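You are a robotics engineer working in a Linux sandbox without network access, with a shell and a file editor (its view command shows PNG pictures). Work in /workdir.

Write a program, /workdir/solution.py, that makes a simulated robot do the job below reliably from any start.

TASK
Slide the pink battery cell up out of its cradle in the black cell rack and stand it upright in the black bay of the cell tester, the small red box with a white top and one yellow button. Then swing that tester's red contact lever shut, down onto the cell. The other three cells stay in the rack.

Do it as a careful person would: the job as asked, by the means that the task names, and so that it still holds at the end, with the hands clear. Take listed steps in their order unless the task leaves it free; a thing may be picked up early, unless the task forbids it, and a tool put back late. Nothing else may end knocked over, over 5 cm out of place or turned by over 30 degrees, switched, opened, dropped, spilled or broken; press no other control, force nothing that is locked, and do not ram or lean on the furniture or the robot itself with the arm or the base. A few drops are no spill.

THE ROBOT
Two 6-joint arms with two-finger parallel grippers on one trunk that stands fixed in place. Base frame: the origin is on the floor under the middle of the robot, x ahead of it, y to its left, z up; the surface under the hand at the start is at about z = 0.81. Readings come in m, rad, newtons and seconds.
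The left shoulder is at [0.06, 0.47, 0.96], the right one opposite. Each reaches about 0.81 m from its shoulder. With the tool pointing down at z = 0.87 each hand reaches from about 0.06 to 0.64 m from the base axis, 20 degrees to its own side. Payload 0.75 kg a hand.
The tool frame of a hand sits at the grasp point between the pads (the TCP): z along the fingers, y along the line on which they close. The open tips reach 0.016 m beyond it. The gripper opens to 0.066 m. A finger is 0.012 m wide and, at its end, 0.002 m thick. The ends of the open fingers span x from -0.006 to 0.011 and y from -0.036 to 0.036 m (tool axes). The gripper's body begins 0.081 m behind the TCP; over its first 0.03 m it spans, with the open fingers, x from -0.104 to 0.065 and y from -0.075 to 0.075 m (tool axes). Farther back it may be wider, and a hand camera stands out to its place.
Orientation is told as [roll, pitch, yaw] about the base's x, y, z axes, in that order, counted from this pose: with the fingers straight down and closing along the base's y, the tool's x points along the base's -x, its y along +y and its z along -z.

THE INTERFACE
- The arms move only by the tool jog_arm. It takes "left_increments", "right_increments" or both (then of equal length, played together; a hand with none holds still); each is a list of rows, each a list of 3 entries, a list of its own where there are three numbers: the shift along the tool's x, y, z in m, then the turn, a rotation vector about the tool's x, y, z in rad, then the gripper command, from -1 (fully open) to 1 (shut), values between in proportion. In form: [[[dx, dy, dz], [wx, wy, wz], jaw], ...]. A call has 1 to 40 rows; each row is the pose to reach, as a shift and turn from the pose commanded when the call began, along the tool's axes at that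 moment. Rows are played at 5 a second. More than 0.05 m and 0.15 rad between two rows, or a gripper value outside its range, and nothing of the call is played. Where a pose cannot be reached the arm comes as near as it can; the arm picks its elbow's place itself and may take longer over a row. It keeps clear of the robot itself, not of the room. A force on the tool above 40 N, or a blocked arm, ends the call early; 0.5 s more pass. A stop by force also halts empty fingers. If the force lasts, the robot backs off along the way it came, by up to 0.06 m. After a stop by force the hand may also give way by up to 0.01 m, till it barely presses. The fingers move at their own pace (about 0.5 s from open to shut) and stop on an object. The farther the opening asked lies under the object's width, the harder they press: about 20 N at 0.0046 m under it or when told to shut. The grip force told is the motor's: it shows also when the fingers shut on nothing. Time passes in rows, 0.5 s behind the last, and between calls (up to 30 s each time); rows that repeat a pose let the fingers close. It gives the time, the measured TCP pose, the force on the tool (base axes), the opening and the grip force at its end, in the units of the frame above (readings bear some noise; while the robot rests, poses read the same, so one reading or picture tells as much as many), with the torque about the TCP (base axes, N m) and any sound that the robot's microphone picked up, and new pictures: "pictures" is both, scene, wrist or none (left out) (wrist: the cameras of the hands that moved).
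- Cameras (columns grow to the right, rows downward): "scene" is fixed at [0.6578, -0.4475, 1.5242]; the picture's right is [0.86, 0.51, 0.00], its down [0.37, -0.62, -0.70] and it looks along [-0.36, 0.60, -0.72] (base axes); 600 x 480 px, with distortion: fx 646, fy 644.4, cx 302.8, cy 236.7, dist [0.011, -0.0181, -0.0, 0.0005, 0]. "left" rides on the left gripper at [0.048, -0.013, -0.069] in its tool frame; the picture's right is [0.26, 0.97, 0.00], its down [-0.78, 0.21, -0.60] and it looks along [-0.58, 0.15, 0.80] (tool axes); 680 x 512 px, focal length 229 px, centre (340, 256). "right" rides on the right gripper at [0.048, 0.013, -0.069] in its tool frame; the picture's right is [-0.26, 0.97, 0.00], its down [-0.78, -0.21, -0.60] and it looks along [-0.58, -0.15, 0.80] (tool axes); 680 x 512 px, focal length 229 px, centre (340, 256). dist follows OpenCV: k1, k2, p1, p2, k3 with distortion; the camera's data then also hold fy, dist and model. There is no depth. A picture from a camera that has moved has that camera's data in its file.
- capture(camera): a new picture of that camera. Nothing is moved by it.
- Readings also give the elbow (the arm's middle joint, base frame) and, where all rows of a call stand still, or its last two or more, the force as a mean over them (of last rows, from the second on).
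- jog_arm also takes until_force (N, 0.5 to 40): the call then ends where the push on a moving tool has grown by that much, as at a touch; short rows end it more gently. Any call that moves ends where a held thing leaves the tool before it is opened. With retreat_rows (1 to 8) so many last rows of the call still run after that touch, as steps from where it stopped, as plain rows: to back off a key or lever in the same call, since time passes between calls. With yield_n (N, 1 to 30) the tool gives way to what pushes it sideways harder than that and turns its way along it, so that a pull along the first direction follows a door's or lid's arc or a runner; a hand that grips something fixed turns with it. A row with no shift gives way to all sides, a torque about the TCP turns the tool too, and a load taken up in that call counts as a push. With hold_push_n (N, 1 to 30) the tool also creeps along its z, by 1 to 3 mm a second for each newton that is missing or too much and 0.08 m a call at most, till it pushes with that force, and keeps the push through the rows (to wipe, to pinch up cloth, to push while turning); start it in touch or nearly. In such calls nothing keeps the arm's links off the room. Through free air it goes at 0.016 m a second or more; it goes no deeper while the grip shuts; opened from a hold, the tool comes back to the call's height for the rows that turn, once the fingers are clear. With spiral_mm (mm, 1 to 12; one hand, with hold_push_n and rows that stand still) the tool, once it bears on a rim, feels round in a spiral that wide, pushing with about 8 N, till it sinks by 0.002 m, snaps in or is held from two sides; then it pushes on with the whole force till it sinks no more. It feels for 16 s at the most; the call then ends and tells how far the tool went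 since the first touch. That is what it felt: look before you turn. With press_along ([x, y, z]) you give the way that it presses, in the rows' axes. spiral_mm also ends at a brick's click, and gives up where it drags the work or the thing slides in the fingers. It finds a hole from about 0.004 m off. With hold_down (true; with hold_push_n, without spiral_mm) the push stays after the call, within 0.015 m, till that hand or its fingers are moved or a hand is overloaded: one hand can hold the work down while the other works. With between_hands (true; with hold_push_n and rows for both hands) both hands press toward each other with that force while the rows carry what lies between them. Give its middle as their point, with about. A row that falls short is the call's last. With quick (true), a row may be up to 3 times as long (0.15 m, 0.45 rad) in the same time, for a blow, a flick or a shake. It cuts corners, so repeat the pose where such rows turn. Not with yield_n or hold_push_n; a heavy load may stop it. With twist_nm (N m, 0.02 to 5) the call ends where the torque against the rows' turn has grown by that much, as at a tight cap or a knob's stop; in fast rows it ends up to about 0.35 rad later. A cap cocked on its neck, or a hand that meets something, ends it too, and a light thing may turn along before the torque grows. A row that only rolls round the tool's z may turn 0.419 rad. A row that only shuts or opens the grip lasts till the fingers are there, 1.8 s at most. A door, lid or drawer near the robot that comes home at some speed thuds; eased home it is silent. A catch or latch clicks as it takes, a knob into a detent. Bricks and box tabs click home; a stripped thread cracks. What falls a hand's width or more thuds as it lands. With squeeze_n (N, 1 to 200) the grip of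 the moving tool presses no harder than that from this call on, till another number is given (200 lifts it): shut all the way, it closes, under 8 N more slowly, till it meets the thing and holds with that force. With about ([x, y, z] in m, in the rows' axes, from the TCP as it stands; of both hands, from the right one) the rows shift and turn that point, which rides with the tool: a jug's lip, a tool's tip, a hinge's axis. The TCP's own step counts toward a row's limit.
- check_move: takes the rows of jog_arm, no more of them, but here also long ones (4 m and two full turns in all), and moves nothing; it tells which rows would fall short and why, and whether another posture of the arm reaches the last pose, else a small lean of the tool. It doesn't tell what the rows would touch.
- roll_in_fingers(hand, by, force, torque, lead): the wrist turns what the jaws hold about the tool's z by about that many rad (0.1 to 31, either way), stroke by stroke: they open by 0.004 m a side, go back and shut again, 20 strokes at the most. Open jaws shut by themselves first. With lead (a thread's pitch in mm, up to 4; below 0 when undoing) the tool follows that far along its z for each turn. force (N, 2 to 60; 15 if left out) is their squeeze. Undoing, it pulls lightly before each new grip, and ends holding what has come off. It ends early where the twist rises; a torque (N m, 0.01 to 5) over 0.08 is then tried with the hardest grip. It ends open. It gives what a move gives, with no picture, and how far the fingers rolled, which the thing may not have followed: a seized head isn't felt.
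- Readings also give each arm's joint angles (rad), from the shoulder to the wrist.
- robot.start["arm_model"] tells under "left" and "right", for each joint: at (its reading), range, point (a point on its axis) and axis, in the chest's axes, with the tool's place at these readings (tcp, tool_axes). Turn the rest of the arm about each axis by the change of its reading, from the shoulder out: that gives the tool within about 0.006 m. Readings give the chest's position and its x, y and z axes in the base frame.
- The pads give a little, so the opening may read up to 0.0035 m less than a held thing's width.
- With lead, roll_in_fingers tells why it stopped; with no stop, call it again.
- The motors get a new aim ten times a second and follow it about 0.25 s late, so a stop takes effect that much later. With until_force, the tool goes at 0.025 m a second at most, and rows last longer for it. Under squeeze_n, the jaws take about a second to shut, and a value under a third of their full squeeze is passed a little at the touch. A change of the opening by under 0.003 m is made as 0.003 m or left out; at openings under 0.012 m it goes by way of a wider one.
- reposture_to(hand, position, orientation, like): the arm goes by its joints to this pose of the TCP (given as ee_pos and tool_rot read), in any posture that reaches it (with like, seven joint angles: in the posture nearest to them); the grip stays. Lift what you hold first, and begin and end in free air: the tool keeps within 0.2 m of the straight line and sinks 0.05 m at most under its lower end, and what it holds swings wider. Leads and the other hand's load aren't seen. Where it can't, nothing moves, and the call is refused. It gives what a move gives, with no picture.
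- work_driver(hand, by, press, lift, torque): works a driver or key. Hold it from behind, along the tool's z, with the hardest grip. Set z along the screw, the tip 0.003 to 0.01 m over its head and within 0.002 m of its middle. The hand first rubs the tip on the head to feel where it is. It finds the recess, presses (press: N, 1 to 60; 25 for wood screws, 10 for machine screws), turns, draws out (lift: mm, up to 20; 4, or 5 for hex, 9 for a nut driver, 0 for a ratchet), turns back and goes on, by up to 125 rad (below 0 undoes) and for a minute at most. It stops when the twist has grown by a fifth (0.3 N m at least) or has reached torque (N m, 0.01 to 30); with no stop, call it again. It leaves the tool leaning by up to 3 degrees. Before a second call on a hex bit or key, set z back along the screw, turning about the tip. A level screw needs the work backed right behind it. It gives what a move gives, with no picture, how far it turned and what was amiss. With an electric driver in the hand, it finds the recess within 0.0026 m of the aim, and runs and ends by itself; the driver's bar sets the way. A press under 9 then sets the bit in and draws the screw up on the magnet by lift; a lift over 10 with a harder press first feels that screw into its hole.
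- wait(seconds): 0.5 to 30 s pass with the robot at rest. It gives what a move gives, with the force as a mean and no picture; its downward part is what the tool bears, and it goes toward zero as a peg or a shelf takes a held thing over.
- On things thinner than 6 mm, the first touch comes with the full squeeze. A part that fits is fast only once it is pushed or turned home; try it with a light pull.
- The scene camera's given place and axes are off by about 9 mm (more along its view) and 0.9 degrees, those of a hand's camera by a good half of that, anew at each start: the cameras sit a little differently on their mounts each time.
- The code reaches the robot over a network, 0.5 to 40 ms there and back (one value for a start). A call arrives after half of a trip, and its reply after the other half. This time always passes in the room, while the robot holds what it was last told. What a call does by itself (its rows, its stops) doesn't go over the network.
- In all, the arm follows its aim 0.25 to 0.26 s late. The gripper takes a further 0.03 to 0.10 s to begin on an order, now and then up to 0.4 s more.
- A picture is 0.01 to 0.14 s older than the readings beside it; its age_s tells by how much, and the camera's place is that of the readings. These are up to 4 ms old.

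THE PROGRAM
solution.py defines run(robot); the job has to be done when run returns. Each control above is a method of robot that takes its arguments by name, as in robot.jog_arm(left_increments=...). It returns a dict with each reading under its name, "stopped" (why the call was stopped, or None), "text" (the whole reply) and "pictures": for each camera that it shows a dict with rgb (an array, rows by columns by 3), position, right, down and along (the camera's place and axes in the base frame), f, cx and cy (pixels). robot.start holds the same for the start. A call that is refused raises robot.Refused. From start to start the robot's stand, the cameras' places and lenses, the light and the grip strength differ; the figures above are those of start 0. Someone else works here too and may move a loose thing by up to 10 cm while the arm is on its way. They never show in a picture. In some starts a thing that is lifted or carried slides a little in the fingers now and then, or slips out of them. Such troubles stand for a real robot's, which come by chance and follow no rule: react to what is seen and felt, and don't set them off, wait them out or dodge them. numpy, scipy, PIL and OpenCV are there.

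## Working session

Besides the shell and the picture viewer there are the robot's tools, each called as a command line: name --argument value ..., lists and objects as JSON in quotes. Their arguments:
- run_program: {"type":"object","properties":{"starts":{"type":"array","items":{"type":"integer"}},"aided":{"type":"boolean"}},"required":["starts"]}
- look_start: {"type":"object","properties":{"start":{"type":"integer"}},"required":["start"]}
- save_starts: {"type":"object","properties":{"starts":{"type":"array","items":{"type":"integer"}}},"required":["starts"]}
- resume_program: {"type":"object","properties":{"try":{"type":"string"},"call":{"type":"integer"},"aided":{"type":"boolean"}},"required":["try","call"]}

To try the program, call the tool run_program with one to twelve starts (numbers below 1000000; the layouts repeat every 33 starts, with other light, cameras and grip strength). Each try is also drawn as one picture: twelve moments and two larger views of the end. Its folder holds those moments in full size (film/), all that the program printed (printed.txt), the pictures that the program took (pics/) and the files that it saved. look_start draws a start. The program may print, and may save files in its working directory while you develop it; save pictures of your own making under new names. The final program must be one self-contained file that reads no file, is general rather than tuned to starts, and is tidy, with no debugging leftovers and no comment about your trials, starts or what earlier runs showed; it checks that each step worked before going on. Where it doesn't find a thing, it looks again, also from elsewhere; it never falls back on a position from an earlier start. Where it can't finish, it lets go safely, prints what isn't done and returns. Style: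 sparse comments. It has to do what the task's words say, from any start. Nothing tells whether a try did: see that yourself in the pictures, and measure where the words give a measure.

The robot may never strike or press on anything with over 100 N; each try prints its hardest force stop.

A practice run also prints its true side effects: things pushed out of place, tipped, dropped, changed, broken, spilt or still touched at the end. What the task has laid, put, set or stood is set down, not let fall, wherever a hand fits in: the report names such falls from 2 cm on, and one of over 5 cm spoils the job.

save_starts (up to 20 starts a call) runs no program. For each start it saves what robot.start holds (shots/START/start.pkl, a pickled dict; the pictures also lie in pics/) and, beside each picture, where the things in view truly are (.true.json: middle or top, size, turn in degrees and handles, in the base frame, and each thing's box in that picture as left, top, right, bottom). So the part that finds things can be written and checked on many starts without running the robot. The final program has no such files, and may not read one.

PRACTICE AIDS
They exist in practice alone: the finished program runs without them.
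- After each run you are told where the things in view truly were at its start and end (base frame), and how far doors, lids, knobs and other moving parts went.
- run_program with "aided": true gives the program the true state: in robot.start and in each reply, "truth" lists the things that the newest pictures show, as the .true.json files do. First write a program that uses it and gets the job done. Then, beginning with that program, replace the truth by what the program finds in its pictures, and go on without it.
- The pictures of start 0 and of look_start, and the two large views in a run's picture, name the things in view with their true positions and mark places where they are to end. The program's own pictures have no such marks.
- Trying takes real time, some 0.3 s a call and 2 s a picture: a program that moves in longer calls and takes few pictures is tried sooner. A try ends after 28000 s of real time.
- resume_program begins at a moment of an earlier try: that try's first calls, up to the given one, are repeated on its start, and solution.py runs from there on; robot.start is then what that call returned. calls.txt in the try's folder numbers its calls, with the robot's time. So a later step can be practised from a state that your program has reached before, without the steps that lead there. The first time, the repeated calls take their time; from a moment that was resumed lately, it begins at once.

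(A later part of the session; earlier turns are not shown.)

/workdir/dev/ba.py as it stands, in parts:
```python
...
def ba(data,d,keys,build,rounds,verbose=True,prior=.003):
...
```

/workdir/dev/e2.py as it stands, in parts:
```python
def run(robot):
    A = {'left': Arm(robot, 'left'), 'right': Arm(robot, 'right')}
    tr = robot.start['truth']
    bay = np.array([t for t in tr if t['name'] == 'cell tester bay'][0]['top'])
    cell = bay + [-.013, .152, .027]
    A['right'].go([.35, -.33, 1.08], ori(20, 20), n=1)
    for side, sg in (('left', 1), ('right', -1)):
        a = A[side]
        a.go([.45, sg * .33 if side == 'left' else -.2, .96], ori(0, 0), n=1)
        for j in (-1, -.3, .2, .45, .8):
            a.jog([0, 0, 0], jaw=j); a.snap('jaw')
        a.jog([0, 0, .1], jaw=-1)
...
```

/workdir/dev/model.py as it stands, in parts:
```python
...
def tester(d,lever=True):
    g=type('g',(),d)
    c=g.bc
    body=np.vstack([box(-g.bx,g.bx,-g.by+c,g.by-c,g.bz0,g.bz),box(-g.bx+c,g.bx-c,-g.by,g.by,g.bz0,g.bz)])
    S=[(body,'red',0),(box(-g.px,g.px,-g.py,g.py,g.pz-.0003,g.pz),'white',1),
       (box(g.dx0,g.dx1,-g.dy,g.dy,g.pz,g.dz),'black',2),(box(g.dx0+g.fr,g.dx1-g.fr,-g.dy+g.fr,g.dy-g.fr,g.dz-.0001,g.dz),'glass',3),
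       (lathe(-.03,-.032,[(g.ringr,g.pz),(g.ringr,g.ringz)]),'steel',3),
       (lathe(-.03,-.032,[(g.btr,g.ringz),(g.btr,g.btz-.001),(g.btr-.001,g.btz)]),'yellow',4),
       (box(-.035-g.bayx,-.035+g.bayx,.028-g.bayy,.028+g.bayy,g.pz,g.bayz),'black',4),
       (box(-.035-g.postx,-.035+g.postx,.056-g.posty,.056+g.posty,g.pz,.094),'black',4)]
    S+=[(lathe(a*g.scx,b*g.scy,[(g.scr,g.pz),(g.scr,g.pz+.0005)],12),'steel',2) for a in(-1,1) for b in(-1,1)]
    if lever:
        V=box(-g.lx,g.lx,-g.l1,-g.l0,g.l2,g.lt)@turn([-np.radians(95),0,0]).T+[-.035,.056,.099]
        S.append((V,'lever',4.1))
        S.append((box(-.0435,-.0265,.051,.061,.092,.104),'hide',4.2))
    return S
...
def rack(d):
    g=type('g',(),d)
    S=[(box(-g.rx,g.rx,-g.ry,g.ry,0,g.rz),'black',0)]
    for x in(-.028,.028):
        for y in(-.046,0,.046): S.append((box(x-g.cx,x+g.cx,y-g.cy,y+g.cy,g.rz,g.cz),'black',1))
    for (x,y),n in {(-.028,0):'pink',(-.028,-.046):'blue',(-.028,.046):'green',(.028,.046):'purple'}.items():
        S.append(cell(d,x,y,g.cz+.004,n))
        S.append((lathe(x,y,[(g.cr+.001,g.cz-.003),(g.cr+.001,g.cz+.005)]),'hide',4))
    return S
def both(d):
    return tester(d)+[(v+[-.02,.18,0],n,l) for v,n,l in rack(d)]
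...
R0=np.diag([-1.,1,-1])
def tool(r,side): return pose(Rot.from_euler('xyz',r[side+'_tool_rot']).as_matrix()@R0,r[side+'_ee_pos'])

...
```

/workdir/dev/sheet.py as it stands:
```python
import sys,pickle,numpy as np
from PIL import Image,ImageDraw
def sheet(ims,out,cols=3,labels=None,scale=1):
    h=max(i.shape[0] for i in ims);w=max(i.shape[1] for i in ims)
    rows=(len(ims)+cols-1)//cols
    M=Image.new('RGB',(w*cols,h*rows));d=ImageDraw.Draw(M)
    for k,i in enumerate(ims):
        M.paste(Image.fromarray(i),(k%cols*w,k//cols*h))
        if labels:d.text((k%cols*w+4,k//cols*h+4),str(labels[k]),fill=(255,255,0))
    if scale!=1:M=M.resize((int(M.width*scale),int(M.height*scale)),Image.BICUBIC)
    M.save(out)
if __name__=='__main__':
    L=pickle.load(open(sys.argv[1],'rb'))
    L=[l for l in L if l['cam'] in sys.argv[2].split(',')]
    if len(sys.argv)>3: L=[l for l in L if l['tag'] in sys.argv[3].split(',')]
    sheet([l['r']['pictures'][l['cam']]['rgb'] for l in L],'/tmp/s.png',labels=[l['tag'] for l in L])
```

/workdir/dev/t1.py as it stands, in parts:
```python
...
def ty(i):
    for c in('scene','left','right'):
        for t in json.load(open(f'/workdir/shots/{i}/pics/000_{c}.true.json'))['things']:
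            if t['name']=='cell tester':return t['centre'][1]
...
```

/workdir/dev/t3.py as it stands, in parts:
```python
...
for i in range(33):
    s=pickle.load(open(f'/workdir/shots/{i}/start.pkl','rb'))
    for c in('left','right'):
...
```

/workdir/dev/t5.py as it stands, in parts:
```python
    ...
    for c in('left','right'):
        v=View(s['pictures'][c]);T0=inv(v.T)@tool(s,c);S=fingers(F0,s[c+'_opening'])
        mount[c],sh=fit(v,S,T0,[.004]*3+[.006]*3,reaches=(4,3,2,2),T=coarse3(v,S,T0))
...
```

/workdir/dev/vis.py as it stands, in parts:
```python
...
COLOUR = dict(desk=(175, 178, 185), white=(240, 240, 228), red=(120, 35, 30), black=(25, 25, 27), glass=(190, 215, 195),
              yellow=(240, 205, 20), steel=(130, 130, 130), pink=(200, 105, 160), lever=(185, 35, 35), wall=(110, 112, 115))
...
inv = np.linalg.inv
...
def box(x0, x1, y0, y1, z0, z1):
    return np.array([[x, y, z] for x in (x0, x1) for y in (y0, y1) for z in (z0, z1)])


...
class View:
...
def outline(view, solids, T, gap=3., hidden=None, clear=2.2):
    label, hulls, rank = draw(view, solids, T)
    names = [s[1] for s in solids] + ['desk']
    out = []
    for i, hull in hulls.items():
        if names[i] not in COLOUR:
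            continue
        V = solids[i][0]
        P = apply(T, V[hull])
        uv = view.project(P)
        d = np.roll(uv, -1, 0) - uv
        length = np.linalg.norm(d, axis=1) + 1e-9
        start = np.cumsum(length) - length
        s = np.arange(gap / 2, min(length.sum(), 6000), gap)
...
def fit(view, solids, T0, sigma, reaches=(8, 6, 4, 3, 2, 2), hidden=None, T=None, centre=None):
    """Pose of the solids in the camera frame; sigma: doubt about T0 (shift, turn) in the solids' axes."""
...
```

View /tmp/s.png

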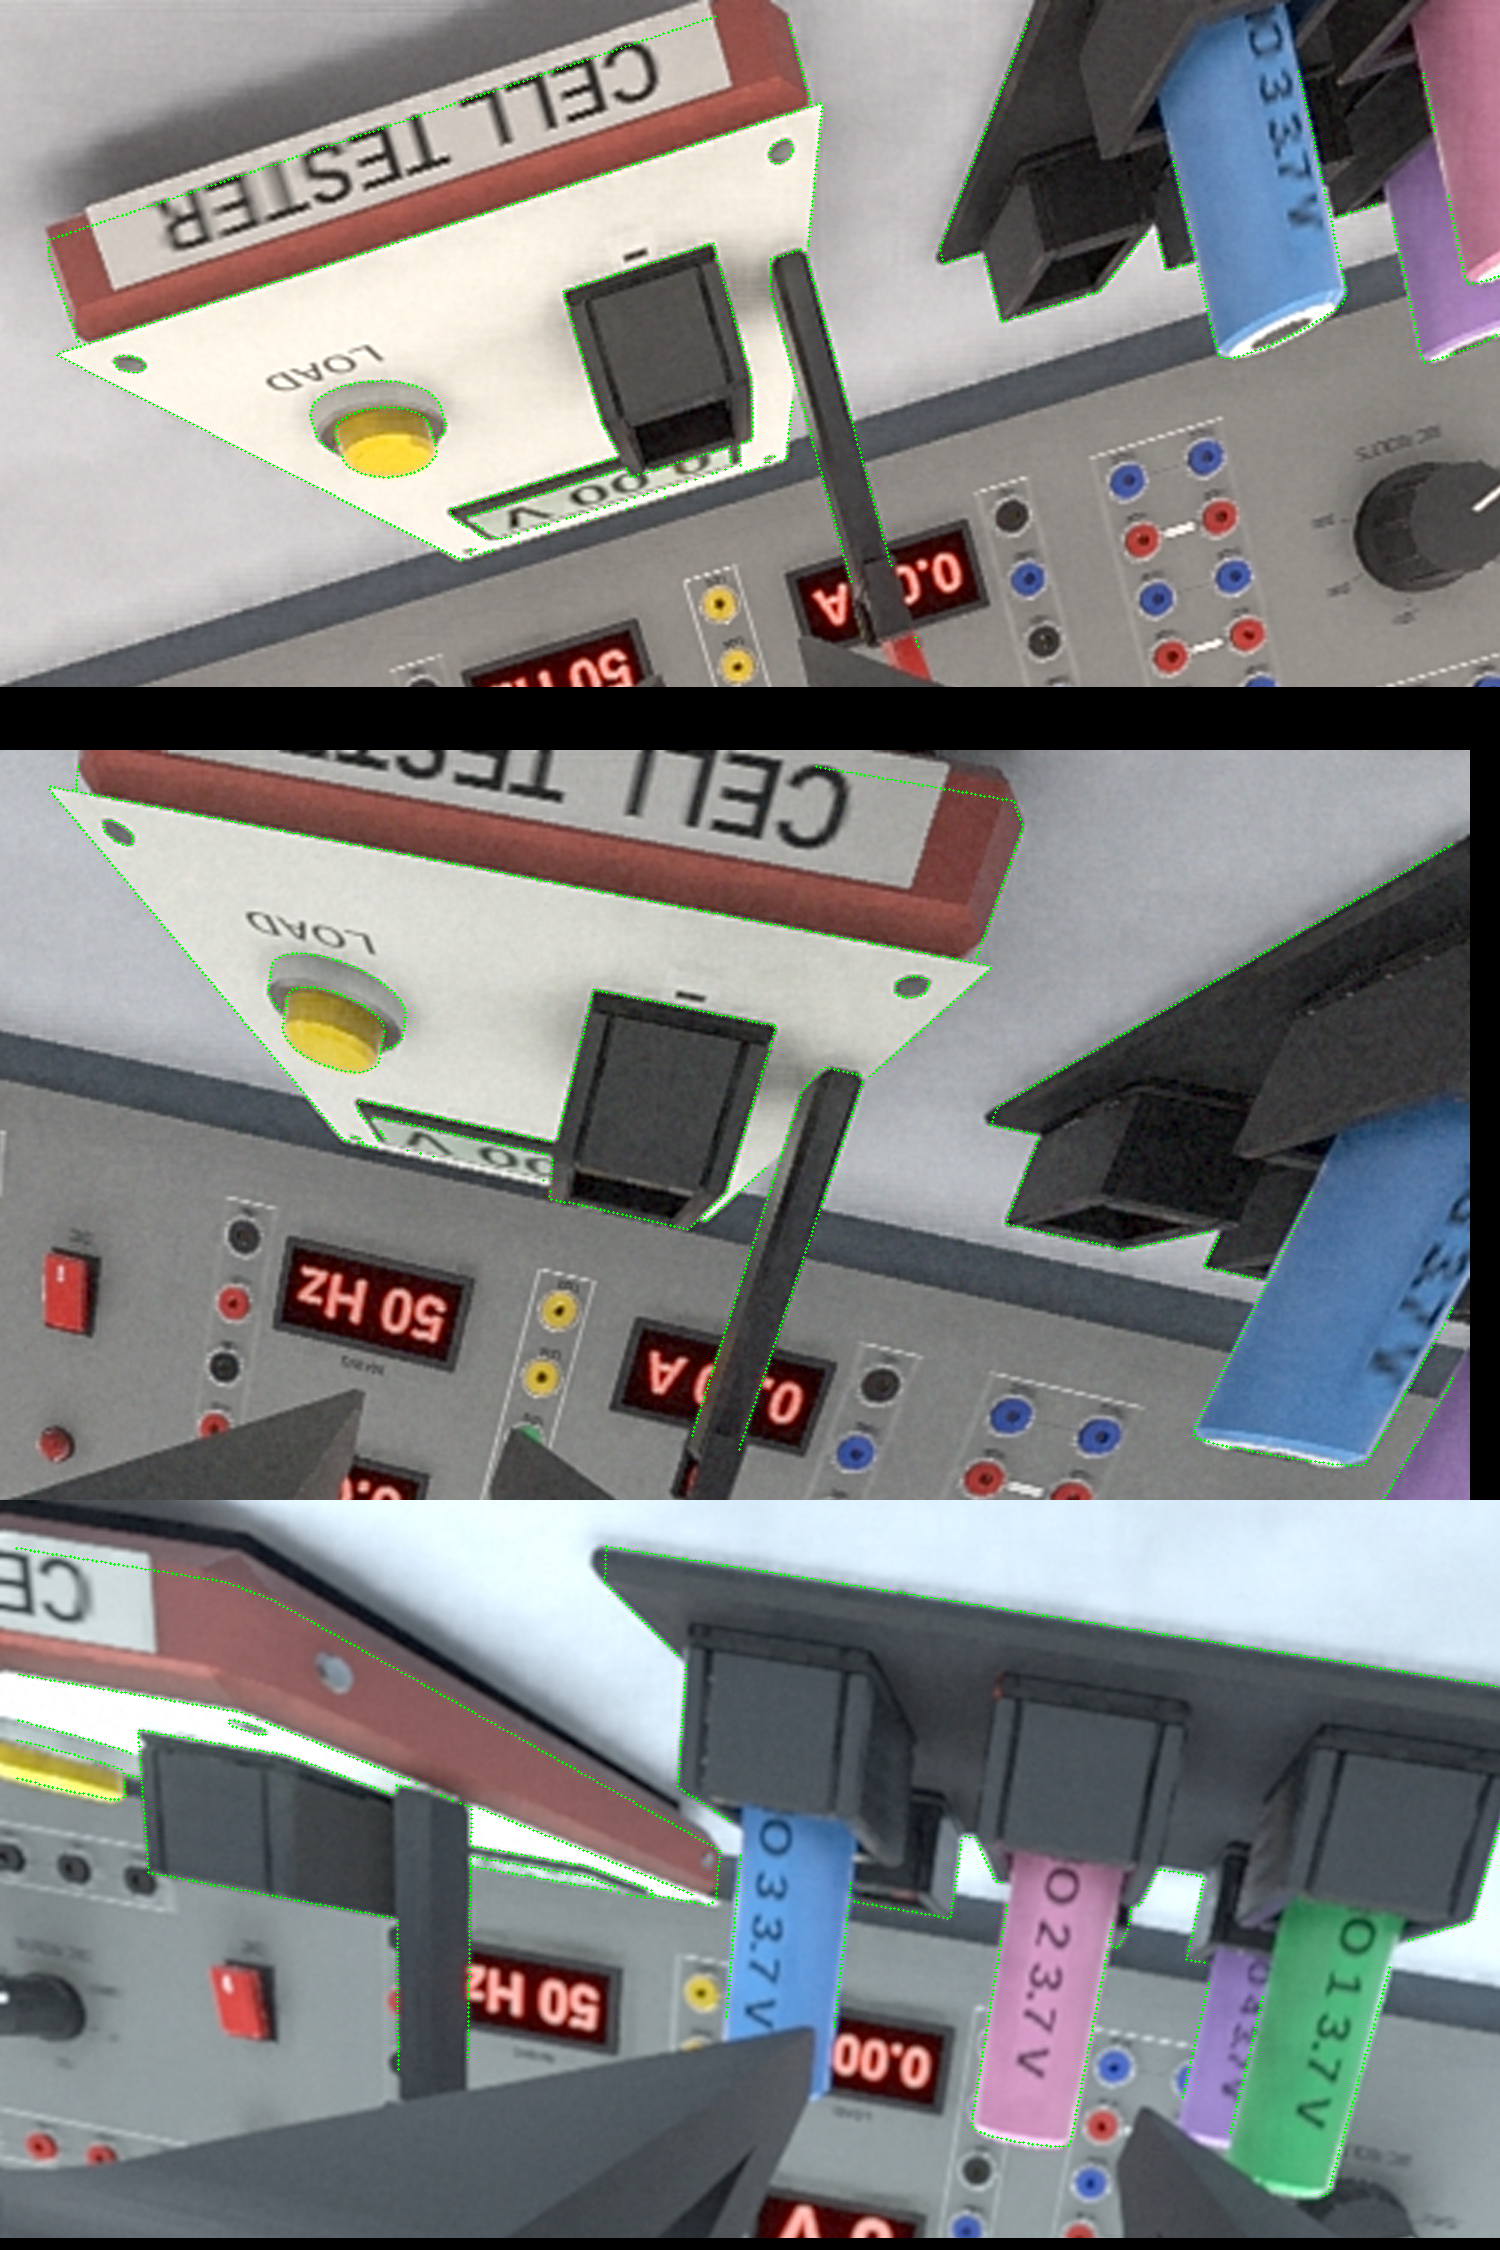

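```bash
cd /workdir; python3 - <<'E'
s=open('/workdir/dev/model.py').read()
s=s.replace("S=[(box(-g.rx,g.rx,-g.ry,g.ry,0,g.rz),'black',0)]","S=[(np.vstack([box(-g.rx,g.rx,-g.ry,g.ry,g.rz0,g.rz1),box(-g.rx+g.rc,g.rx-g.rc,-g.ry+g.rc,g.ry-g.rc,g.rz2,g.rz)]),'black',0)]")
s=s.replace("(box(-.035-g.postx,-.035+g.postx,.056-g.posty,.056+g.posty,g.pz,.094),'black',4)","(np.vstack([box(-g.postx+g.pc,g.postx-g.pc,-g.posty,g.posty,g.pz,.094),box(-g.postx,g.postx,-g.posty+g.pc,g.posty-g.pc,g.pz,.094)])+[-.035,.056,0],'black',4)")
open('/workdir/dev/model.py','w').write(s)
s=open('/workdir/dev/vis.py').read()
s=s.replace("if names[i] not in COLOUR:","if names[i] not in COLOUR or names[i] == 'red':")
open('/workdir/dev/vis.py','w').write(s)
E
cat > dev/t8.py <<'E'
import sys,pickle,json;sys.path.insert(0,'/workdir/dev')
from model import *
from ba import ba
np.set_printoptions(precision=1,suppress=True,linewidth=200)
data,meta,_=pickle.load(open('/workdir/dev/handfits.pkl','rb'))
d=pickle.load(open('/workdir/dev/dims.pkl','rb'))
scene,_=pickle.load(open('/workdir/dev/scenefits2.pkl','rb'))
idx=[i for i,m in enumerate(meta) if not m[1].startswith('step') or i%5==0]
D=[data[i] for i in idx]+scene
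d.update(rx=.05,ry=.07,rc=.001,rz0=.001,rz1=.003,rz2=0,pc=.001,postx=.0055,posty=.0035,bz0=.004)
keys=[k for k in d if k not in('pz','px','py','l0','bx','by','bc','bz','bz0')]
d,Ts=ba(D,d,keys,both,[4,3,3,3,2,2,2,2],prior=.001)
pickle.dump(d,open('/workdir/dev/dims2.pkl','wb'))
out=[]
for x,m in zip(data,meta):
    if m[1].startswith('step'):
        v=View(x[0]);T,sh=fit(v,tester(d),x[1],[.01]*3+[.06]*3,reaches=(4,3,2,2),hidden=x[3])
        T2,sh2=fit(v,both(d),x[1],[.01]*3+[.06]*3,reaches=(4,3,2,2),hidden=x[3])
        Tt=m[5]@inv(T)@m[4];Tt2=m[5]@inv(T2)@m[4]
        out.append(np.r_[(m[3][:3,3]-m[5][:3,3])*1e3,(Tt[:3,3]-m[3][:3,3])*1e3,np.degrees(Rot.from_matrix(Tt[:3,:3]@m[3][:3,:3].T).as_rotvec()),(Tt[:3,3]-Tt2[:3,3])*1e3,sh*10])
out=np.array(out);print(out[:30:2]);print(out[30::2])
E
python3 dev/t8.py
```

```text
share [0.9 0.9 0.8 0.8 0.9 1.  0.9 0.9 0.9 0.8 0.9 0.9 0.9 0.9 0.9 0.8 0.8 0.9 0.9 0.8 0.8 0.8 0.9 0.8 0.8 0.9 0.8 0.9 0.8 0.8 0.8 0.7 0.8 0.8 0.9 0.8 0.8 0.8 0.8 0.9 0.9 1.  0.9 0.9 0.9 0.9 0.9 0.9 0.9
 1.  1.  0.9 0.9 0.9 1.  0.9 0.9 0.9 1.  1.  1.  0.9 0.9 0.9 1.  0.9 0.9 0.9 1.  0.9 0.9 0.9 1. ]
bayx=13.83(0.03) bayy=13.93(0.02) bayz=52.84(0.03) postx=5.20(0.08) posty=3.39(0.03) dx0=25.47(0.04) dx1=54.54(0.06) dy=43.23(0.05) dz=31.47(0.04) fr=3.34(0.05) btr=8.96(0.04) btz=38.46(0.04) ringr=12.38(0.03) ringz=32.29(0.04) scx=64.29(0.04) scy=53.88(0.03) scr=1.82(0.03) rx=49.71(0.04) ry=69.73(0.05) rz=3.88(0.08) cx=13.74(0.05) cy=13.82(0.03) cz=26.73(0.04) cr=9.18(0.01) ctop=70.85(0.04) cb=0.11(0.06) cbz=1.22(0.81) lx=5.06(0.07) lt=3.49(0.07) l1=43.65(0.16) l2=-0.68(0.08) rc=1.06(0.12) rz0=1.91(0.11) rz1=3.07(0.09) rz2=0.45(0.10) pc=0.86(0.11)
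[[-73.   26.5 105.9  -5.9 -16.2   7.8   0.3  -2.5  -2.7  -0.   -0.   -0.    9.2]
 [-72.1  19.4 106.5  -6.  -16.3   8.1   0.3  -2.5  -2.6  -0.1  -0.2   0.    8.9]
 [-73.2  23.5 100.1  -6.2 -16.3   8.    0.3  -2.4  -2.7  -0.1  -0.2   0.    8.8]
 [-73.7  33.1  87.5  -5.9 -16.7   7.4   0.2  -2.3  -2.9  -0.1  -0.1   0.    9. ]
 [-73.   37.2  86.5  -6.  -16.8   7.5   0.3  -2.3  -2.9  -0.1  -0.1   0.    9.2]
 [-73.2  32.   92.4  -5.9 -16.5   7.6   0.2  -2.3  -2.9  -0.1  -0.    0.    9.2]
 [-73.9  32.4  93.2  -5.8 -16.5   7.5   0.3  -2.4  -2.8  -0.1  -0.1   0.    9.1]
 [-73.5  31.7  94.5  -5.8 -16.3   7.6   0.3  -2.3  -2.9  -0.   -0.    0.    9.1]
 [-72.6  30.9  96.7  -5.9 -16.5   7.4   0.2  -2.4  -2.9  -0.    0.    0.    9.2]
 [-72.3  30.4  97.3  -6.1 -16.5   7.6   0.3  -2.4  -2.8  -0.1  -0.1   0.    9. ]
 [-75.1  29.1  96.2  -5.9 -16.5   7.6   0.2  -2.4  -2.9  -0.   -0.    0.    9.1]
 [-83.   29.9  89.9  -5.8 -16.7   7.5   0.2  -2.3  -2.9  -0.1  -0.2   0.    9.1]
 [-79.3  31.8  91.   -5.7 -16.6   7.6   0.2  -2.4  -2.9  -0.1  -0.1   0.    9.1]
 [-70.1  31.6  97.8  -6.1 -16.5   7.8   0.3  -2.3  -2.8  -0.1  -0.    0.    8.7]
 [-66.4  30.6 102.4  -6.  -16.6   7.8   0.3  -2.4  -2.7  -0.   -0.1   0.    9. ]]
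[[-73.3  25.5 109.9  -1.8  -3.7   2.4   3.6  -0.9  -2.2   0.   -0.1   0.    8.8]
 [-73.1  17.9 109.3  -1.8  -3.5   2.4   3.6  -1.   -2.2   0.1  -0.    0.    8.9]
 [-73.5  22.9  99.6  -2.1  -3.6   2.4   3.6  -1.   -2.3  -0.   -0.1   0.    9. ]
 [-74.3  32.4  88.   -2.   -3.9   2.2   3.6  -0.9  -2.3  -0.1  -0.1   0.1   8.9]
 [-73.9  36.3  88.9  -2.   -4.    2.5   3.6  -0.9  -2.3  -0.1  -0.1   0.    8.9]
 [-74.   30.7  96.8  -2.   -3.8   2.6   3.6  -0.9  -2.4  -0.   -0.1   0.    9.1]
 [-74.2  30.9  97.6  -1.8  -3.9   2.4   3.6  -0.9  -2.3  -0.1  -0.1   0.1   8.5]
 [-73.3  30.2  99.7  -2.   -3.9   2.3   3.6  -1.   -2.2  -0.1  -0.1   0.1   8.8]
 [-72.7  29.  101.8  -2.1  -3.6   2.4   3.6  -1.   -2.3  -0.1  -0.1   0.1   8.6]
 [-72.3  29.  102.7  -2.1  -3.9   2.3   3.6  -0.9  -2.3  -0.1  -0.2   0.1   8.7]
 [-75.9  27.3 100.1  -2.1  -3.6   2.2   3.6  -1.   -2.3  -0.1  -0.1   0.1   9.1]
 [-84.2  27.8  92.6  -1.9  -3.9   2.3   3.6  -1.   -2.3  -0.   -0.1   0.1   8.9]
 [-79.1  29.8  95.4  -2.   -3.8   2.2   3.6  -1.   -2.3  -0.1  -0.1   0.1   8.9]
 [-72.1  29.8 102.2  -1.7  -4.    2.3   3.7  -1.   -2.2  -0.1  -0.2   0.1   8.3]
 [-67.8  29.3 106.4  -2.2  -3.8   2.5   3.6  -0.9  -2.3  -0.   -0.1   0.    9. ]]
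```

```bash
cd /workdir; cat > dev/p1_vision.py <<'E'
"""Move the pink cell from the rack into the tester's bay, then shut the contact lever on it.

Things are modelled as convex solids whose outlines are fitted to the pictures. A fit from a hand
camera places the thing relative to that hand, which cancels the error of the arm's readings.
"""
import cv2
import numpy as np
from numpy.linalg import inv, norm
from scipy.spatial.transform import Rotation

DESK = 0.81
UP = np.array([0., 0., 1.])

# Sizes in m. The tester's and the rack's frames lie on the desk, the cell's at its foot.
CELL_RADIUS, CELL_LENGTH = 0.00918, 0.0645
BAY, BAY_RIM = np.array([-0.035, 0.028, 0.031]), 0.053
BUTTON = np.array([-0.03, -0.032, 0.037])
PIVOT, LEVER_LENGTH, LEVER_BACK = np.array([-0.035, 0.056, 0.099]), 0.0436, 0.0035
SEATS = [np.array([x, y, 0.0065]) for x in (-0.028, 0.028) for y in (-0.046, 0., 0.046)]
CRADLE_RIM = 0.027

BLACK, WHITE, STEEL, GLASS = (25, 25, 27), (240, 240, 228), (130, 130, 130), (190, 215, 195)
PINK, YELLOW, RED, GREY = (200, 105, 160), (240, 205, 20), (170, 35, 35), (170, 172, 178)


class Failed(Exception):
    pass


# ---------------------------------------------------------------- geometry

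def turn(rotvec):
    return Rotation.from_rotvec(rotvec).as_matrix()


def rotvec(R):
    return Rotation.from_matrix(R).as_rotvec()


def pose(R=np.eye(3), p=(0, 0, 0)):
    T = np.eye(4)
    T[:3, :3], T[:3, 3] = R, p
    return T


def shift(p):
    return pose(p=p)


def apply(T, P):
    return P @ T[:3, :3].T + T[:3, 3]


def angle_between(a, b):
    return np.degrees(np.arctan2(norm(np.cross(a, b)), np.dot(a, b)))


def hand_axes(heading, pitch):
    """Tool axes with the fingers raised by pitch from straight down, toward heading (degrees)."""
    return Rotation.from_euler('yz', [-pitch, heading], degrees=True).as_matrix() @ np.diag([-1., 1., -1.])


def box(x0, x1, y0, y1, z0, z1):
    return np.array([[x, y, z] for x in (x0, x1) for y in (y0, y1) for z in (z0, z1)])


def block(x, y, z0, z1):
    return box(-x, x, -y, y, z0, z1)


def lathe(*profile, n=32):
    a = np.arange(n) * 2 * np.pi / n
    return np.vstack([np.c_[r * np.cos(a), r * np.sin(a), np.full(n, z)] for r, z in profile])


# ---------------------------------------------------------------- models

class Solid:
    """Convex part. Higher layers cover lower ones; without a colour it only hides what is behind."""

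    def __init__(self, points, colour, layer, traced=True):
        self.points, self.colour, self.layer = points, colour, layer
        self.traced = traced and colour is not None


def cell_solid(foot=(0, 0, 0), colour=PINK, start=0.):
    r, top = CELL_RADIUS, CELL_LENGTH
    return Solid(lathe((r - .0006, start), (r, start + .001), (r, top - .001), (r - .0006, top)) + foot, colour, 4)


def seated_cell(foot, rim, colour=PINK):
    sunk = rim - foot[2]
    return [cell_solid(foot, colour, sunk + .003), Solid(lathe((.0105, sunk - .004), (.0105, sunk + .005)) + foot, None, 4.1)]


def tester_model():
    flat = np.array([1, 1, 0])
    post = np.vstack([block(.0043, .0034, .029, .094), block(.0052, .0025, .029, .094)])
    return [Solid(np.vstack([block(.0685, .057, .004, .0275), block(.0655, .06, .004, .0275)]), RED, 0, traced=False),
            Solid(block(.07, .06, .0287, .029), WHITE, 1),
            Solid(box(.0255, .0545, -.0432, .0432, .029, .0315), BLACK, 2),
            Solid(box(.0288, .0512, -.0399, .0399, .0314, .0315), GLASS, 3),
            Solid(lathe((.0124, .029), (.0124, .0323)) + BUTTON * flat, STEEL, 3),
            Solid(lathe((.009, .0323), (.009, .0375), (.008, .0385)) + BUTTON * flat, YELLOW, 4),
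            Solid(block(.01385, .0139, .029, .05285) + BAY * flat, BLACK, 4),
            Solid(post + PIVOT * flat, BLACK, 4),
            Solid(block(.0085, .005, -.007, .005) + PIVOT, None, 5),
            *(Solid(lathe((.0018, .029), (.0018, .0295), n=12) + [x, y, 0], STEEL, 2)
              for x in (-.0643, .0643) for y in (-.0539, .0539))]


def lever_frame(angle):
    return pose(turn([-np.radians(angle), 0, 0]), PIVOT)


def lever_solid(angle):
    return Solid(apply(lever_frame(angle), box(-.005, .005, -LEVER_LENGTH, -.005, -.0007, LEVER_BACK)), RED, 4)


def rack_model(cells):
    """cells: colour by seat number."""
    plate = np.vstack([block(.0497, .0697, .0019, .0031), block(.0487, .0687, .0004, .0039)])
    solids = [Solid(plate, BLACK, 0)] + [Solid(block(.0138, .0138, .004, .0267) + s * [1, 1, 0], BLACK, 1) for s in SEATS]
    for seat, colour in cells.items():
        solids += seated_cell(SEATS[seat], CRADLE_RIM, colour)
    return solids


def finger_model(opening):
    tip = box(-.0009, .009, .0001, .0017, .016, .016)
    waist = box(-.0135, .0163, .0035, .0175, -.02, -.02)
    root = np.vstack([box(-.014, .017, .002, .018, -.018, -.018), box(-.022, .027, .004, .028, -.046, -.046),
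                      box(-.022, .02, .005, .03, -.062, -.062)])
    solids = []
    for side in (-1, 1):
        solids += [Solid((np.vstack([tip, waist]) + [0, opening / 2, 0]) * [1, side, 1], BLACK, 8),
                   Solid((root + [0, opening / 2, 0]) * [1, side, 1], None, 9)]
    return solids


# ---------------------------------------------------------------- fitting outlines

class View:
    """A picture with its camera. T is the camera's pose; hidden marks pixels that show other things."""

    def __init__(self, picture):
        self.rgb = np.ascontiguousarray(picture['rgb'], np.float32)
        self.size = np.array(self.rgb.shape[1::-1])
        self.f = np.array([picture['f'], picture.get('fy', picture['f'])])
        self.centre = np.array([picture['cx'], picture['cy']]) - .5
        self.dist = np.array(picture.get('dist', np.zeros(5)), float)
        axes = Rotation.from_matrix(np.c_[picture['right'], picture['down'], picture['along']])
        self.T = pose(axes.as_matrix(), picture['position'])
        self.hidden = np.zeros(self.rgb.shape[:2], bool)
        self.blurred = {}

    def project(self, T, points):
        P = apply(inv(self.T) @ T, points)
        q = P[..., :2] / np.maximum(P[..., 2:], 1e-3)
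        r2 = np.minimum((q * q).sum(-1, keepdims=True), 1)
        return q * (1 + self.dist[0] * r2 + self.dist[1] * r2 * r2) * self.f + self.centre

    def depth(self, T, points):
        return apply(inv(self.T) @ T, points)[..., 2]

    def on_level(self, pixel, z):
        ray = self.T[:3, :3] @ np.r_[(pixel - self.centre) / self.f, 1]
        return self.T[:3, 3] + ray * (z - self.T[2, 3]) / min(ray[2], -1e-3)

    def colours(self, pixels, blur=0):
        if blur and blur not in self.blurred:
            self.blurred[blur] = cv2.GaussianBlur(self.rgb, (0, 0), blur)
        image, mode = (self.blurred[blur], cv2.INTER_NEAREST) if blur else (self.rgb, cv2.INTER_CUBIC)
        u, v = np.moveaxis(np.float32(pixels), -1, 0)
        return cv2.remap(image, np.ascontiguousarray(u), np.ascontiguousarray(v), mode, borderMode=cv2.BORDER_REPLICATE)

    def lookup(self, image, pixels):
        u, v = np.clip(np.round(pixels).astype(int), 0, self.size - 1).T
        return image[v, u]

    def draw(self, solids, T):
        """Which solid each pixel shows, the corners of each one's outline, and the drawing order."""
        eye = (inv(T) @ self.T)[:2, 3]
        order = sorted(range(len(solids)), key=lambda i: (solids[i].layer, -norm(solids[i].points[:, :2].mean(0) - eye)))
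        label = np.full(self.hidden.shape, -1, np.int32)
        corners = {}
        for i in order:
            points = solids[i].points[self.depth(T, solids[i].points) > .004]
            if len(points) > 3:
                pixels = self.project(T, points)
                hull = cv2.convexHull(np.float32(pixels), returnPoints=False).ravel()
                cv2.fillConvexPoly(label, np.int32(np.round(pixels[hull] * 16)), i, shift=4)
                corners[i] = points[hull]
        return label, corners, np.argsort(order)

    def hide(self, solids, T, margin=4):
        covered = np.uint8(self.draw(solids, T)[0] >= 0)
        self.hidden = self.hidden | (cv2.dilate(covered, np.ones((2 * margin + 1,) * 2, np.uint8)) > 0)

    def blobs(self, hues, saturation):
        """Pixels of each patch of that colour, largest first, with the colour cast taken out."""
        cast = np.median(self.rgb[self.rgb.min(2) > np.percentile(self.rgb.min(2), 70) - 1], 0)
        hsv = cv2.cvtColor(np.float32(self.soft_colours() / cast), cv2.COLOR_RGB2HSV)
        mask = (hsv[..., 0] > hues[0]) & (hsv[..., 0] < hues[1]) & (hsv[..., 1] > saturation) & (hsv[..., 2] > .25)
        mask = cv2.morphologyEx(np.uint8(mask), cv2.MORPH_OPEN, np.ones((2, 2), np.uint8))
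        _, label, stats, _ = cv2.connectedComponentsWithStats(mask)
        ranked = 1 + np.argsort(-stats[1:, cv2.CC_STAT_AREA])
        return [np.argwhere(label == i)[:, ::-1] for i in ranked[:40] if stats[i, cv2.CC_STAT_AREA] >= 12]

    def soft_colours(self):
        return cv2.GaussianBlur(self.rgb, (0, 0), .7)


def colour_step(inner, outer):
    """Change of colour from outside to inside an outline. Against an unknown ground only hue is relied on."""
    inner = np.array(inner, float)
    if outer is None:
        outer = np.full(3, inner.mean()) if np.ptp(inner) > 60 else GREY
    return inner - outer


def outline(view, solids, T, gap=3.):
    """Visible outline samples: points, pixels, outward normals, expected colour steps; None if too few."""
    label, corners, rank = view.draw(solids, T)
    found = []
    for i, V in corners.items():
        if not solids[i].traced:
            continue
        pixels, depth = view.project(T, V), view.depth(T, V)
        sides = np.roll(pixels, -1, 0) - pixels
        length = norm(sides, axis=1) + 1e-9
        start = np.cumsum(length) - length
        s = np.arange(gap / 2, min(length.sum(), 6000), gap)
        a = np.searchsorted(start, s, 'right') - 1
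        b = (a + 1) % len(V)
        t = (s - start[a]) / length[a]
        t = (t * depth[a] / (t * depth[a] + (1 - t) * depth[b]))[:, None]
        X = V[a] * (1 - t) + V[b] * t
        x = view.project(T, X)
        n = sides[a, ::-1] * [1, -1] / length[a, None]
        n *= np.sign(((x - pixels.mean(0)) * n).sum(1))[:, None]
        behind = view.lookup(label, x + 2.7 * n)
        ok = (x > 5).all(1) & (x < view.size - 6).all(1) & ~view.lookup(view.hidden, x)
        ok &= (view.lookup(label, x - 1.7 * n) == i) & (view.lookup(label, x + 1.6 * n) == behind)
        for j in np.unique(behind[ok]):
            if j >= 0 and (rank[j] >= rank[i] or solids[j].colour in (None, solids[i].colour)):
                continue
            use = ok & (behind == j)
            step = colour_step(solids[i].colour, solids[j].colour if j >= 0 else None)
            found.append(np.c_[X[use], x[use], n[use], np.tile(step, (use.sum(), 1))])
    return np.split(np.vstack(found), [3, 5, 7], 1) if sum(map(len, found)) >= 12 else None


def find_edges(view, x, n, step, reach):
    """For each sample the nearest clear edge along its normal, and how far it is to be trusted."""
    s = np.arange(-reach - 1.5, reach + 1.6, .5)
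    line = x[:, None] + s[:, None] * n[:, None]
    profile = sum(view.colours(line + k * n[:, None, ::-1] * [-1, 1]) for k in (-1, 0, 1)) / 3
    change, s = profile[:, :-4] - profile[:, 4:], s[2:-2]
    g = norm(change, axis=2) * ((change * step[:, None]).sum(2) > 0)
    peak = (g[:, 1:-1] >= g[:, :-2]) & (g[:, 1:-1] > g[:, 2:])
    merit = peak * np.sqrt(g[:, 1:-1]) * np.exp(-.5 * (s[1:-1] / reach) ** 2)
    k = merit.argmax(1) + 1
    before, top, after = (g[np.arange(len(x)), k + d] for d in (-1, 0, 1))
    offset = s[k] + np.clip(.25 * (before - after) / np.minimum(before - 2 * top + after, -1e-6), -.5, .5)
    return x + offset[:, None] * n, np.clip((top - 8) / 30, 0, 1) * (merit.max(1) > 0)


def refine(view, solids, T, prior, doubt, reaches=(6, 4, 3, 2, 2)):
    """Pose that puts the outline on the edges, and the share of the outline that then lies on one.

    doubt: how far the pose may lie from prior, as three shifts and three turns in the model's axes.
    """
    stiffness = 1 / np.square(doubt)
    share = 0
    for reach in reaches:
        samples = outline(view, solids, T)
        if samples is None:
            return T, 0
        X, x, n, step = samples
        edges, trust = find_edges(view, x, n, step, reach)
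        for i in range(4):
            miss = ((view.project(T, X) - edges) * n).sum(1)
            moved = [view.project(T @ pose(turn(d[3:]), d[:3]), X) for d in np.eye(6) * 1e-5]
            J = (((moved - edges) * n).sum(2) - miss).T / 1e-5
            scale = max(.4, reach / (2 + 1.5 * i))
            w = trust / (1 + (miss / scale) ** 2) ** 2 / (2 * scale) ** 2
            D = inv(prior) @ T
            pull = stiffness * np.r_[D[:3, 3], rotvec(D[:3, :3])]
            d = -np.linalg.solve(J.T @ (J * w[:, None]) + np.diag(stiffness), J.T @ (w * miss) + pull)
            T = T @ pose(turn(d[3:]), d[:3])
        share = np.mean((np.abs(miss) < .8) & (trust > .15))
    return T, share


def match(view, samples, T, moves, width):
    """How well the colours on both sides of the outline agree, for each move (shift, turn) of the model."""
    X, _, n, step = (a[::max(1, len(a) // 150)] for a in samples)
    middle = samples[0].mean(0)
    x = view.project(T, (X - middle) @ turn(moves[:, 3:]).transpose(0, 2, 1) + middle + moves[:, None, :3])
    change = view.colours(x - width * n, width / 2) - view.colours(x + width * n, width / 2)
    return np.clip(1.5 * (change * step).sum(2) / (step * step).sum(1), -1, 1).mean(1)


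def search(view, solids, T, doubt):
    """Random search round T that narrows down on the best matches."""
    samples = outline(view, solids, T)
    if samples is None:
        return T
    rng = np.random.default_rng(0)
    pixels = max(doubt[:3]) * view.f[0] / np.median(view.depth(T, samples[0]))
    best = np.zeros((1, 6))
    for part, count in ((1, 1500), (.4, 800), (.2, 800), (.1, 500)):
        spread = np.multiply(doubt, [part] * 3 + [max(part, .3)] * 3)
        moves = np.vstack([best, best[rng.integers(len(best), size=count)] + rng.normal(size=(count, 6)) * spread])
        score = match(view, samples, T, moves, int(np.clip(pixels * part * .4, 2, 9)))
        best = moves[np.argsort(-score)[:int(40 * part) + 4]]
    middle = samples[0].mean(0)
    return T @ pose(turn(best[0, 3:]), middle + best[0, :3]) @ shift(-middle)


def fit(view, solids, guess, doubt):
    """The better of a fit from the guess and, unless that is plainly right, one from a search round it."""
    best = refine(view, solids, guess, guess, doubt)
    if best[1] < .8:
        best = max(best, refine(view, solids, search(view, solids, guess, doubt), guess, doubt), key=lambda f: f[1])
    return best


# ---------------------------------------------------------------- finding things

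FOUND = .6
ROUGH = [.01, .01, .01, .04, .04, .06]


def locate(view, patches, area, variants):
    """Look for a model on the desk round coloured patches of about that area.

    variants: (solids, the patch's place in them). Gives the pose and the variant's number, or None.
    """
    trials = []
    moves = np.array([[x, y, 0, 0, 0, 0] for x in np.linspace(-.008, .008, 5) for y in np.linspace(-.008, .008, 5)])
    for patch in patches:
        spot = view.on_level(patch.mean(0), DESK + variants[0][1][2])
        scale = view.f[0] / view.depth(np.eye(4), spot)
        if not (.25 < spot[0] < .68 and abs(spot[1]) < .6 and .15 < len(patch) / (area * scale ** 2) < 2.5):
            continue
        for number, (solids, place) in enumerate(variants):
            for heading in np.radians(np.arange(0, 360, 12)):
                T = pose(turn(heading * UP), spot) @ shift(-place)
                samples = outline(view, solids, T, gap=4)
                if samples is not None:
                    score = match(view, samples, T, moves, int(np.clip(.005 * scale, 2, 9)))
                    trials.append((score.max(), T @ shift(moves[score.argmax(), :3]), number))
    trials.sort(key=lambda t: -t[0])
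    fits = [(*fit(view, variants[number][0], T, ROUGH), number) for _, T, number in trials[:4]]
    T, share, number = max(fits, key=lambda f: f[1], default=(None, 0, 0))
    return (T, number) if share > FOUND else None


def pink_patches(view):
    return view.blobs((302, 348), .2)


class Tester:
    name = 'cell tester'

    def __init__(self):
        self.T, self.solids = None, tester_model()

    def find(self, view):
        found = locate(view, view.blobs((38, 68), .45), 3e-4, [(self.solids, BUTTON)])
        if found:
            self.T = found[0]
        return bool(found)


class Rack:
    name = 'rack with the pink cell'

    def __init__(self):
        self.T, self.solids, self.seat, self.cells = None, None, None, {}

    def find(self, view):
        # The rack looks the same from both sides, so one row of seats covers all cases.
        variants = [(rack_model({seat: PINK}), SEATS[seat] + .042 * UP) for seat in range(3)]
        found = locate(view, pink_patches(view), 7e-4, variants)
        if not found:
            return False
        self.T, self.seat = found
        self.cells = {self.seat: PINK}
        for seat in set(range(len(SEATS))) - {self.seat}:
            self.solids = rack_model(self.cells)
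            side = view.project(self.T, SEATS[seat] + np.linspace(.04, .056, 9)[:, None] * UP)
            colour = tuple(np.median(view.colours(side[None])[0], 0).tolist())
            samples = outline(view, [cell_solid(SEATS[seat], colour, .03)], self.T) if np.ptp(colour) > 60 else None
            if samples is not None and match(view, samples, self.T, np.zeros((1, 6)), 2)[0] > .4:
                self.cells[seat] = colour
        self.solids = rack_model(self.cells)
        return True
E
cat > dev/t9.py <<'E'
import sys,pickle,json,time;sys.path.insert(0,'/workdir/dev')
from p1_vision import *
import p1_vision as P
np.set_printoptions(precision=1,suppress=True,linewidth=200)
def ty(i):
    for c in('scene','left','right'):
        for t in json.load(open(f'/workdir/shots/{i}/pics/000_{c}.true.json'))['things']:
            if t['name']=='cell tester':return t['centre'][1]
for i in range(33):
    s=pickle.load(open(f'/workdir/shots/{i}/start.pkl','rb'));t0=time.time();line='%d'%i
    for c in('scene','left','right'):
        v=View(s['pictures'][c]);line+=' |'+c[0]
        if c!='scene':
            T=pose(Rotation.from_euler('xyz',s[c+'_tool_rot']).as_matrix()@np.diag([-1,1,-1]),s[c+'_ee_pos'])
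            T2,sh=fit(v,finger_model(.066),T,[.005]*3+[.006]*3);line+=' f%.2f'%sh
            v.T=T@inv(T2)@v.T;v.hide(finger_model(.066),T)
        for th,p in((Tester(),[.57,ty(i),.81]),(Rack(),[.55,ty(i)+.18,.81])):
            if th.find(v):
                line+=' %s %d %d %.2f'%(th.name[0],norm(th.T[:3,3]-p)*1e3,np.degrees(np.arctan2(th.T[1,0],th.T[0,0])),refine(v,th.solids,th.T,th.T,ROUGH,(2,))[1])
                if th.name[0]=='r':line+=' '+''.join(map(str,th.cells))
            else: line+=' -'
    print(line,'%.1fs'%(time.time()-t0))
E
python3 dev/t9.py
```

```text
0 |s c 10 0 0.96 r 12 0 0.89 102 |l f0.96 - r 21 3 0.92 102 |r f0.98 - r 20 0 0.94 1 2.2s
1 |s c 36 0 0.98 r 34 0 0.95 1025 |l f1.00 - r 24 0 0.96 1025 |r f0.98 c 11 2 0.89 - 2.6s
2 |s c 19 0 0.89 r 22 0 0.91 125 |l f1.00 - r 16 2 0.90 1025 |r f0.97 c 16 -3 0.94 - 2.2s
3 |s c 10 0 0.95 r 10 0 0.86 10 |l f0.96 - r 18 3 0.88 1025 |r f0.94 c 6 0 0.90 - 2.5s
4 |s c 15 0 0.96 r 14 0 0.92 125 |l f0.95 - r 17 4 0.97 125 |r f0.97 c 11 0 0.91 - 2.2s
5 |s c 23 0 0.96 r 12 0 0.77 1025 |l f0.99 - r 15 3 0.86 1025 |r f0.98 c 27 -3 0.90 - 2.3s
6 |s c 23 0 0.94 r 22 0 0.92 1 |l f1.00 - r 12 0 0.94 1025 |r f0.97 c 18 -4 0.90 - 2.3s
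7 |s c 18 0 0.96 r 15 0 0.85 10 |l f0.93 - r 23 1 0.97 1025 |r f1.00 c 28 4 0.92 r 39 4 1.00 1 2.3s
8 |s c 11 0 0.94 r 9 0 0.91 1025 |l f1.00 - r 23 0 0.97 1025 |r f1.00 c 15 0 0.85 - 2.2s
9 |s c 19 0 0.96 r 18 0 0.96 10 |l f1.00 - r 5 -2 0.92 1025 |r f0.96 c 7 0 0.92 - 2.7s
10 |s c 19 0 0.97 r 20 0 0.91 1025 |l f0.93 - r 14 1 0.96 125 |r f1.00 c 10 -1 0.96 - 2.2s
11 |s c 51 0 0.80 r 41 0 0.92 1025 |l f1.00 - - |r f0.94 c 9 0 0.89 - 1.6s
12 |s c 9 0 0.81 r 8 0 0.92 10 |l f0.96 - r 7 -1 0.91 125 |r f0.94 c 29 -3 0.89 - 2.1s
13 |s c 11 0 0.96 r 11 0 0.91 1025 |l f1.00 - r 24 0 0.95 1025 |r f1.00 c 8 -1 0.94 - 2.3s
14 |s c 20 0 0.96 r 23 0 0.92 102 |l f1.00 - - |r f0.97 c 13 0 0.94 - 1.8s
15 |s c 8 0 0.92 r 6 0 0.93 102 |l f0.95 - r 5 0 0.96 125 |r f0.99 - r 30 -93 0.83 03 2.3s
16 |s c 6 0 0.97 r 4 0 0.97 12 |l f1.00 - - |r f0.99 c 11 1 0.90 r 8 2 1.00 12 2.0s
17 |s c 12 0 0.94 r 10 0 0.90 102 |l f0.91 - r 16 0 0.89 102 |r f0.97 c 27 -5 0.89 - 2.2s
18 |s c 14 0 0.96 r 13 0 0.96 12 |l f0.94 c 18 0 1.00 r 10 0 0.94 125 |r f0.99 c 24 -1 0.90 - 2.7s
19 |s c 16 0 0.96 r 15 0 0.95 12 |l f1.00 - r 25 0 0.92 1025 |r f0.96 c 13 1 0.88 - 2.4s
20 |s c 13 0 0.95 r 13 0 0.90 1025 |l f0.99 - r 20 0 0.85 1025 |r f0.97 c 5 1 0.88 - 2.4s
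21 |s c 14 0 0.96 r 12 0 0.94 102 |l f1.00 - - |r f0.98 c 10 1 0.87 - 1.6s
22 |s c 14 0 0.94 r 14 0 0.85 1025 |l f0.97 - r 5 0 0.88 1025 |r f0.85 c 28 -2 0.82 - 2.4s
23 |s c 10 0 0.93 r 11 0 0.86 10 |l f0.98 - r 14 -2 0.97 1025 |r f0.99 c 13 1 0.87 - 2.3s
24 |s c 13 0 0.96 r 12 0 0.99 1025 |l f1.00 - r 8 0 0.90 1025 |r f0.93 c 23 1 0.94 - 2.4s
25 |s c 19 -1 0.94 r 16 0 0.97 1025 |l f1.00 - - |r f1.00 c 12 -1 0.90 - 1.7s
26 |s c 12 0 0.97 r 11 0 0.84 1025 |l f1.00 - r 8 0 0.90 1025 |r f0.94 c 11 0 0.92 - 2.4s
27 |s c 14 0 0.94 r 16 0 0.89 12 |l f1.00 - r 20 -1 0.95 1025 |r f0.93 c 12 0 0.84 - 2.3s
28 |s c 19 1 0.96 r 17 1 0.97 10 |l f0.98 - r 2 -2 0.95 1025 |r f0.93 c 26 0 0.93 - 2.5s
29 |s c 5 0 0.93 r 6 0 0.96 105 |l f1.00 - r 27 -3 0.90 1025 |r f1.00 c 19 1 0.94 - 2.4s
30 |s c 48 1 0.78 r 39 0 0.94 1025 |l f1.00 - - |r f0.96 c 15 1 0.89 - 1.5s
31 |s c 3 0 0.96 r 3 0 0.85 1025 |l f1.00 - - |r f0.97 c 14 0 0.93 - 1.7s
32 |s c 2 1 0.97 r 3 1 0.87 1 |l f1.00 - r 17 -2 0.96 1025 |r f1.00 c 21 0 0.94 - 2.2s
```

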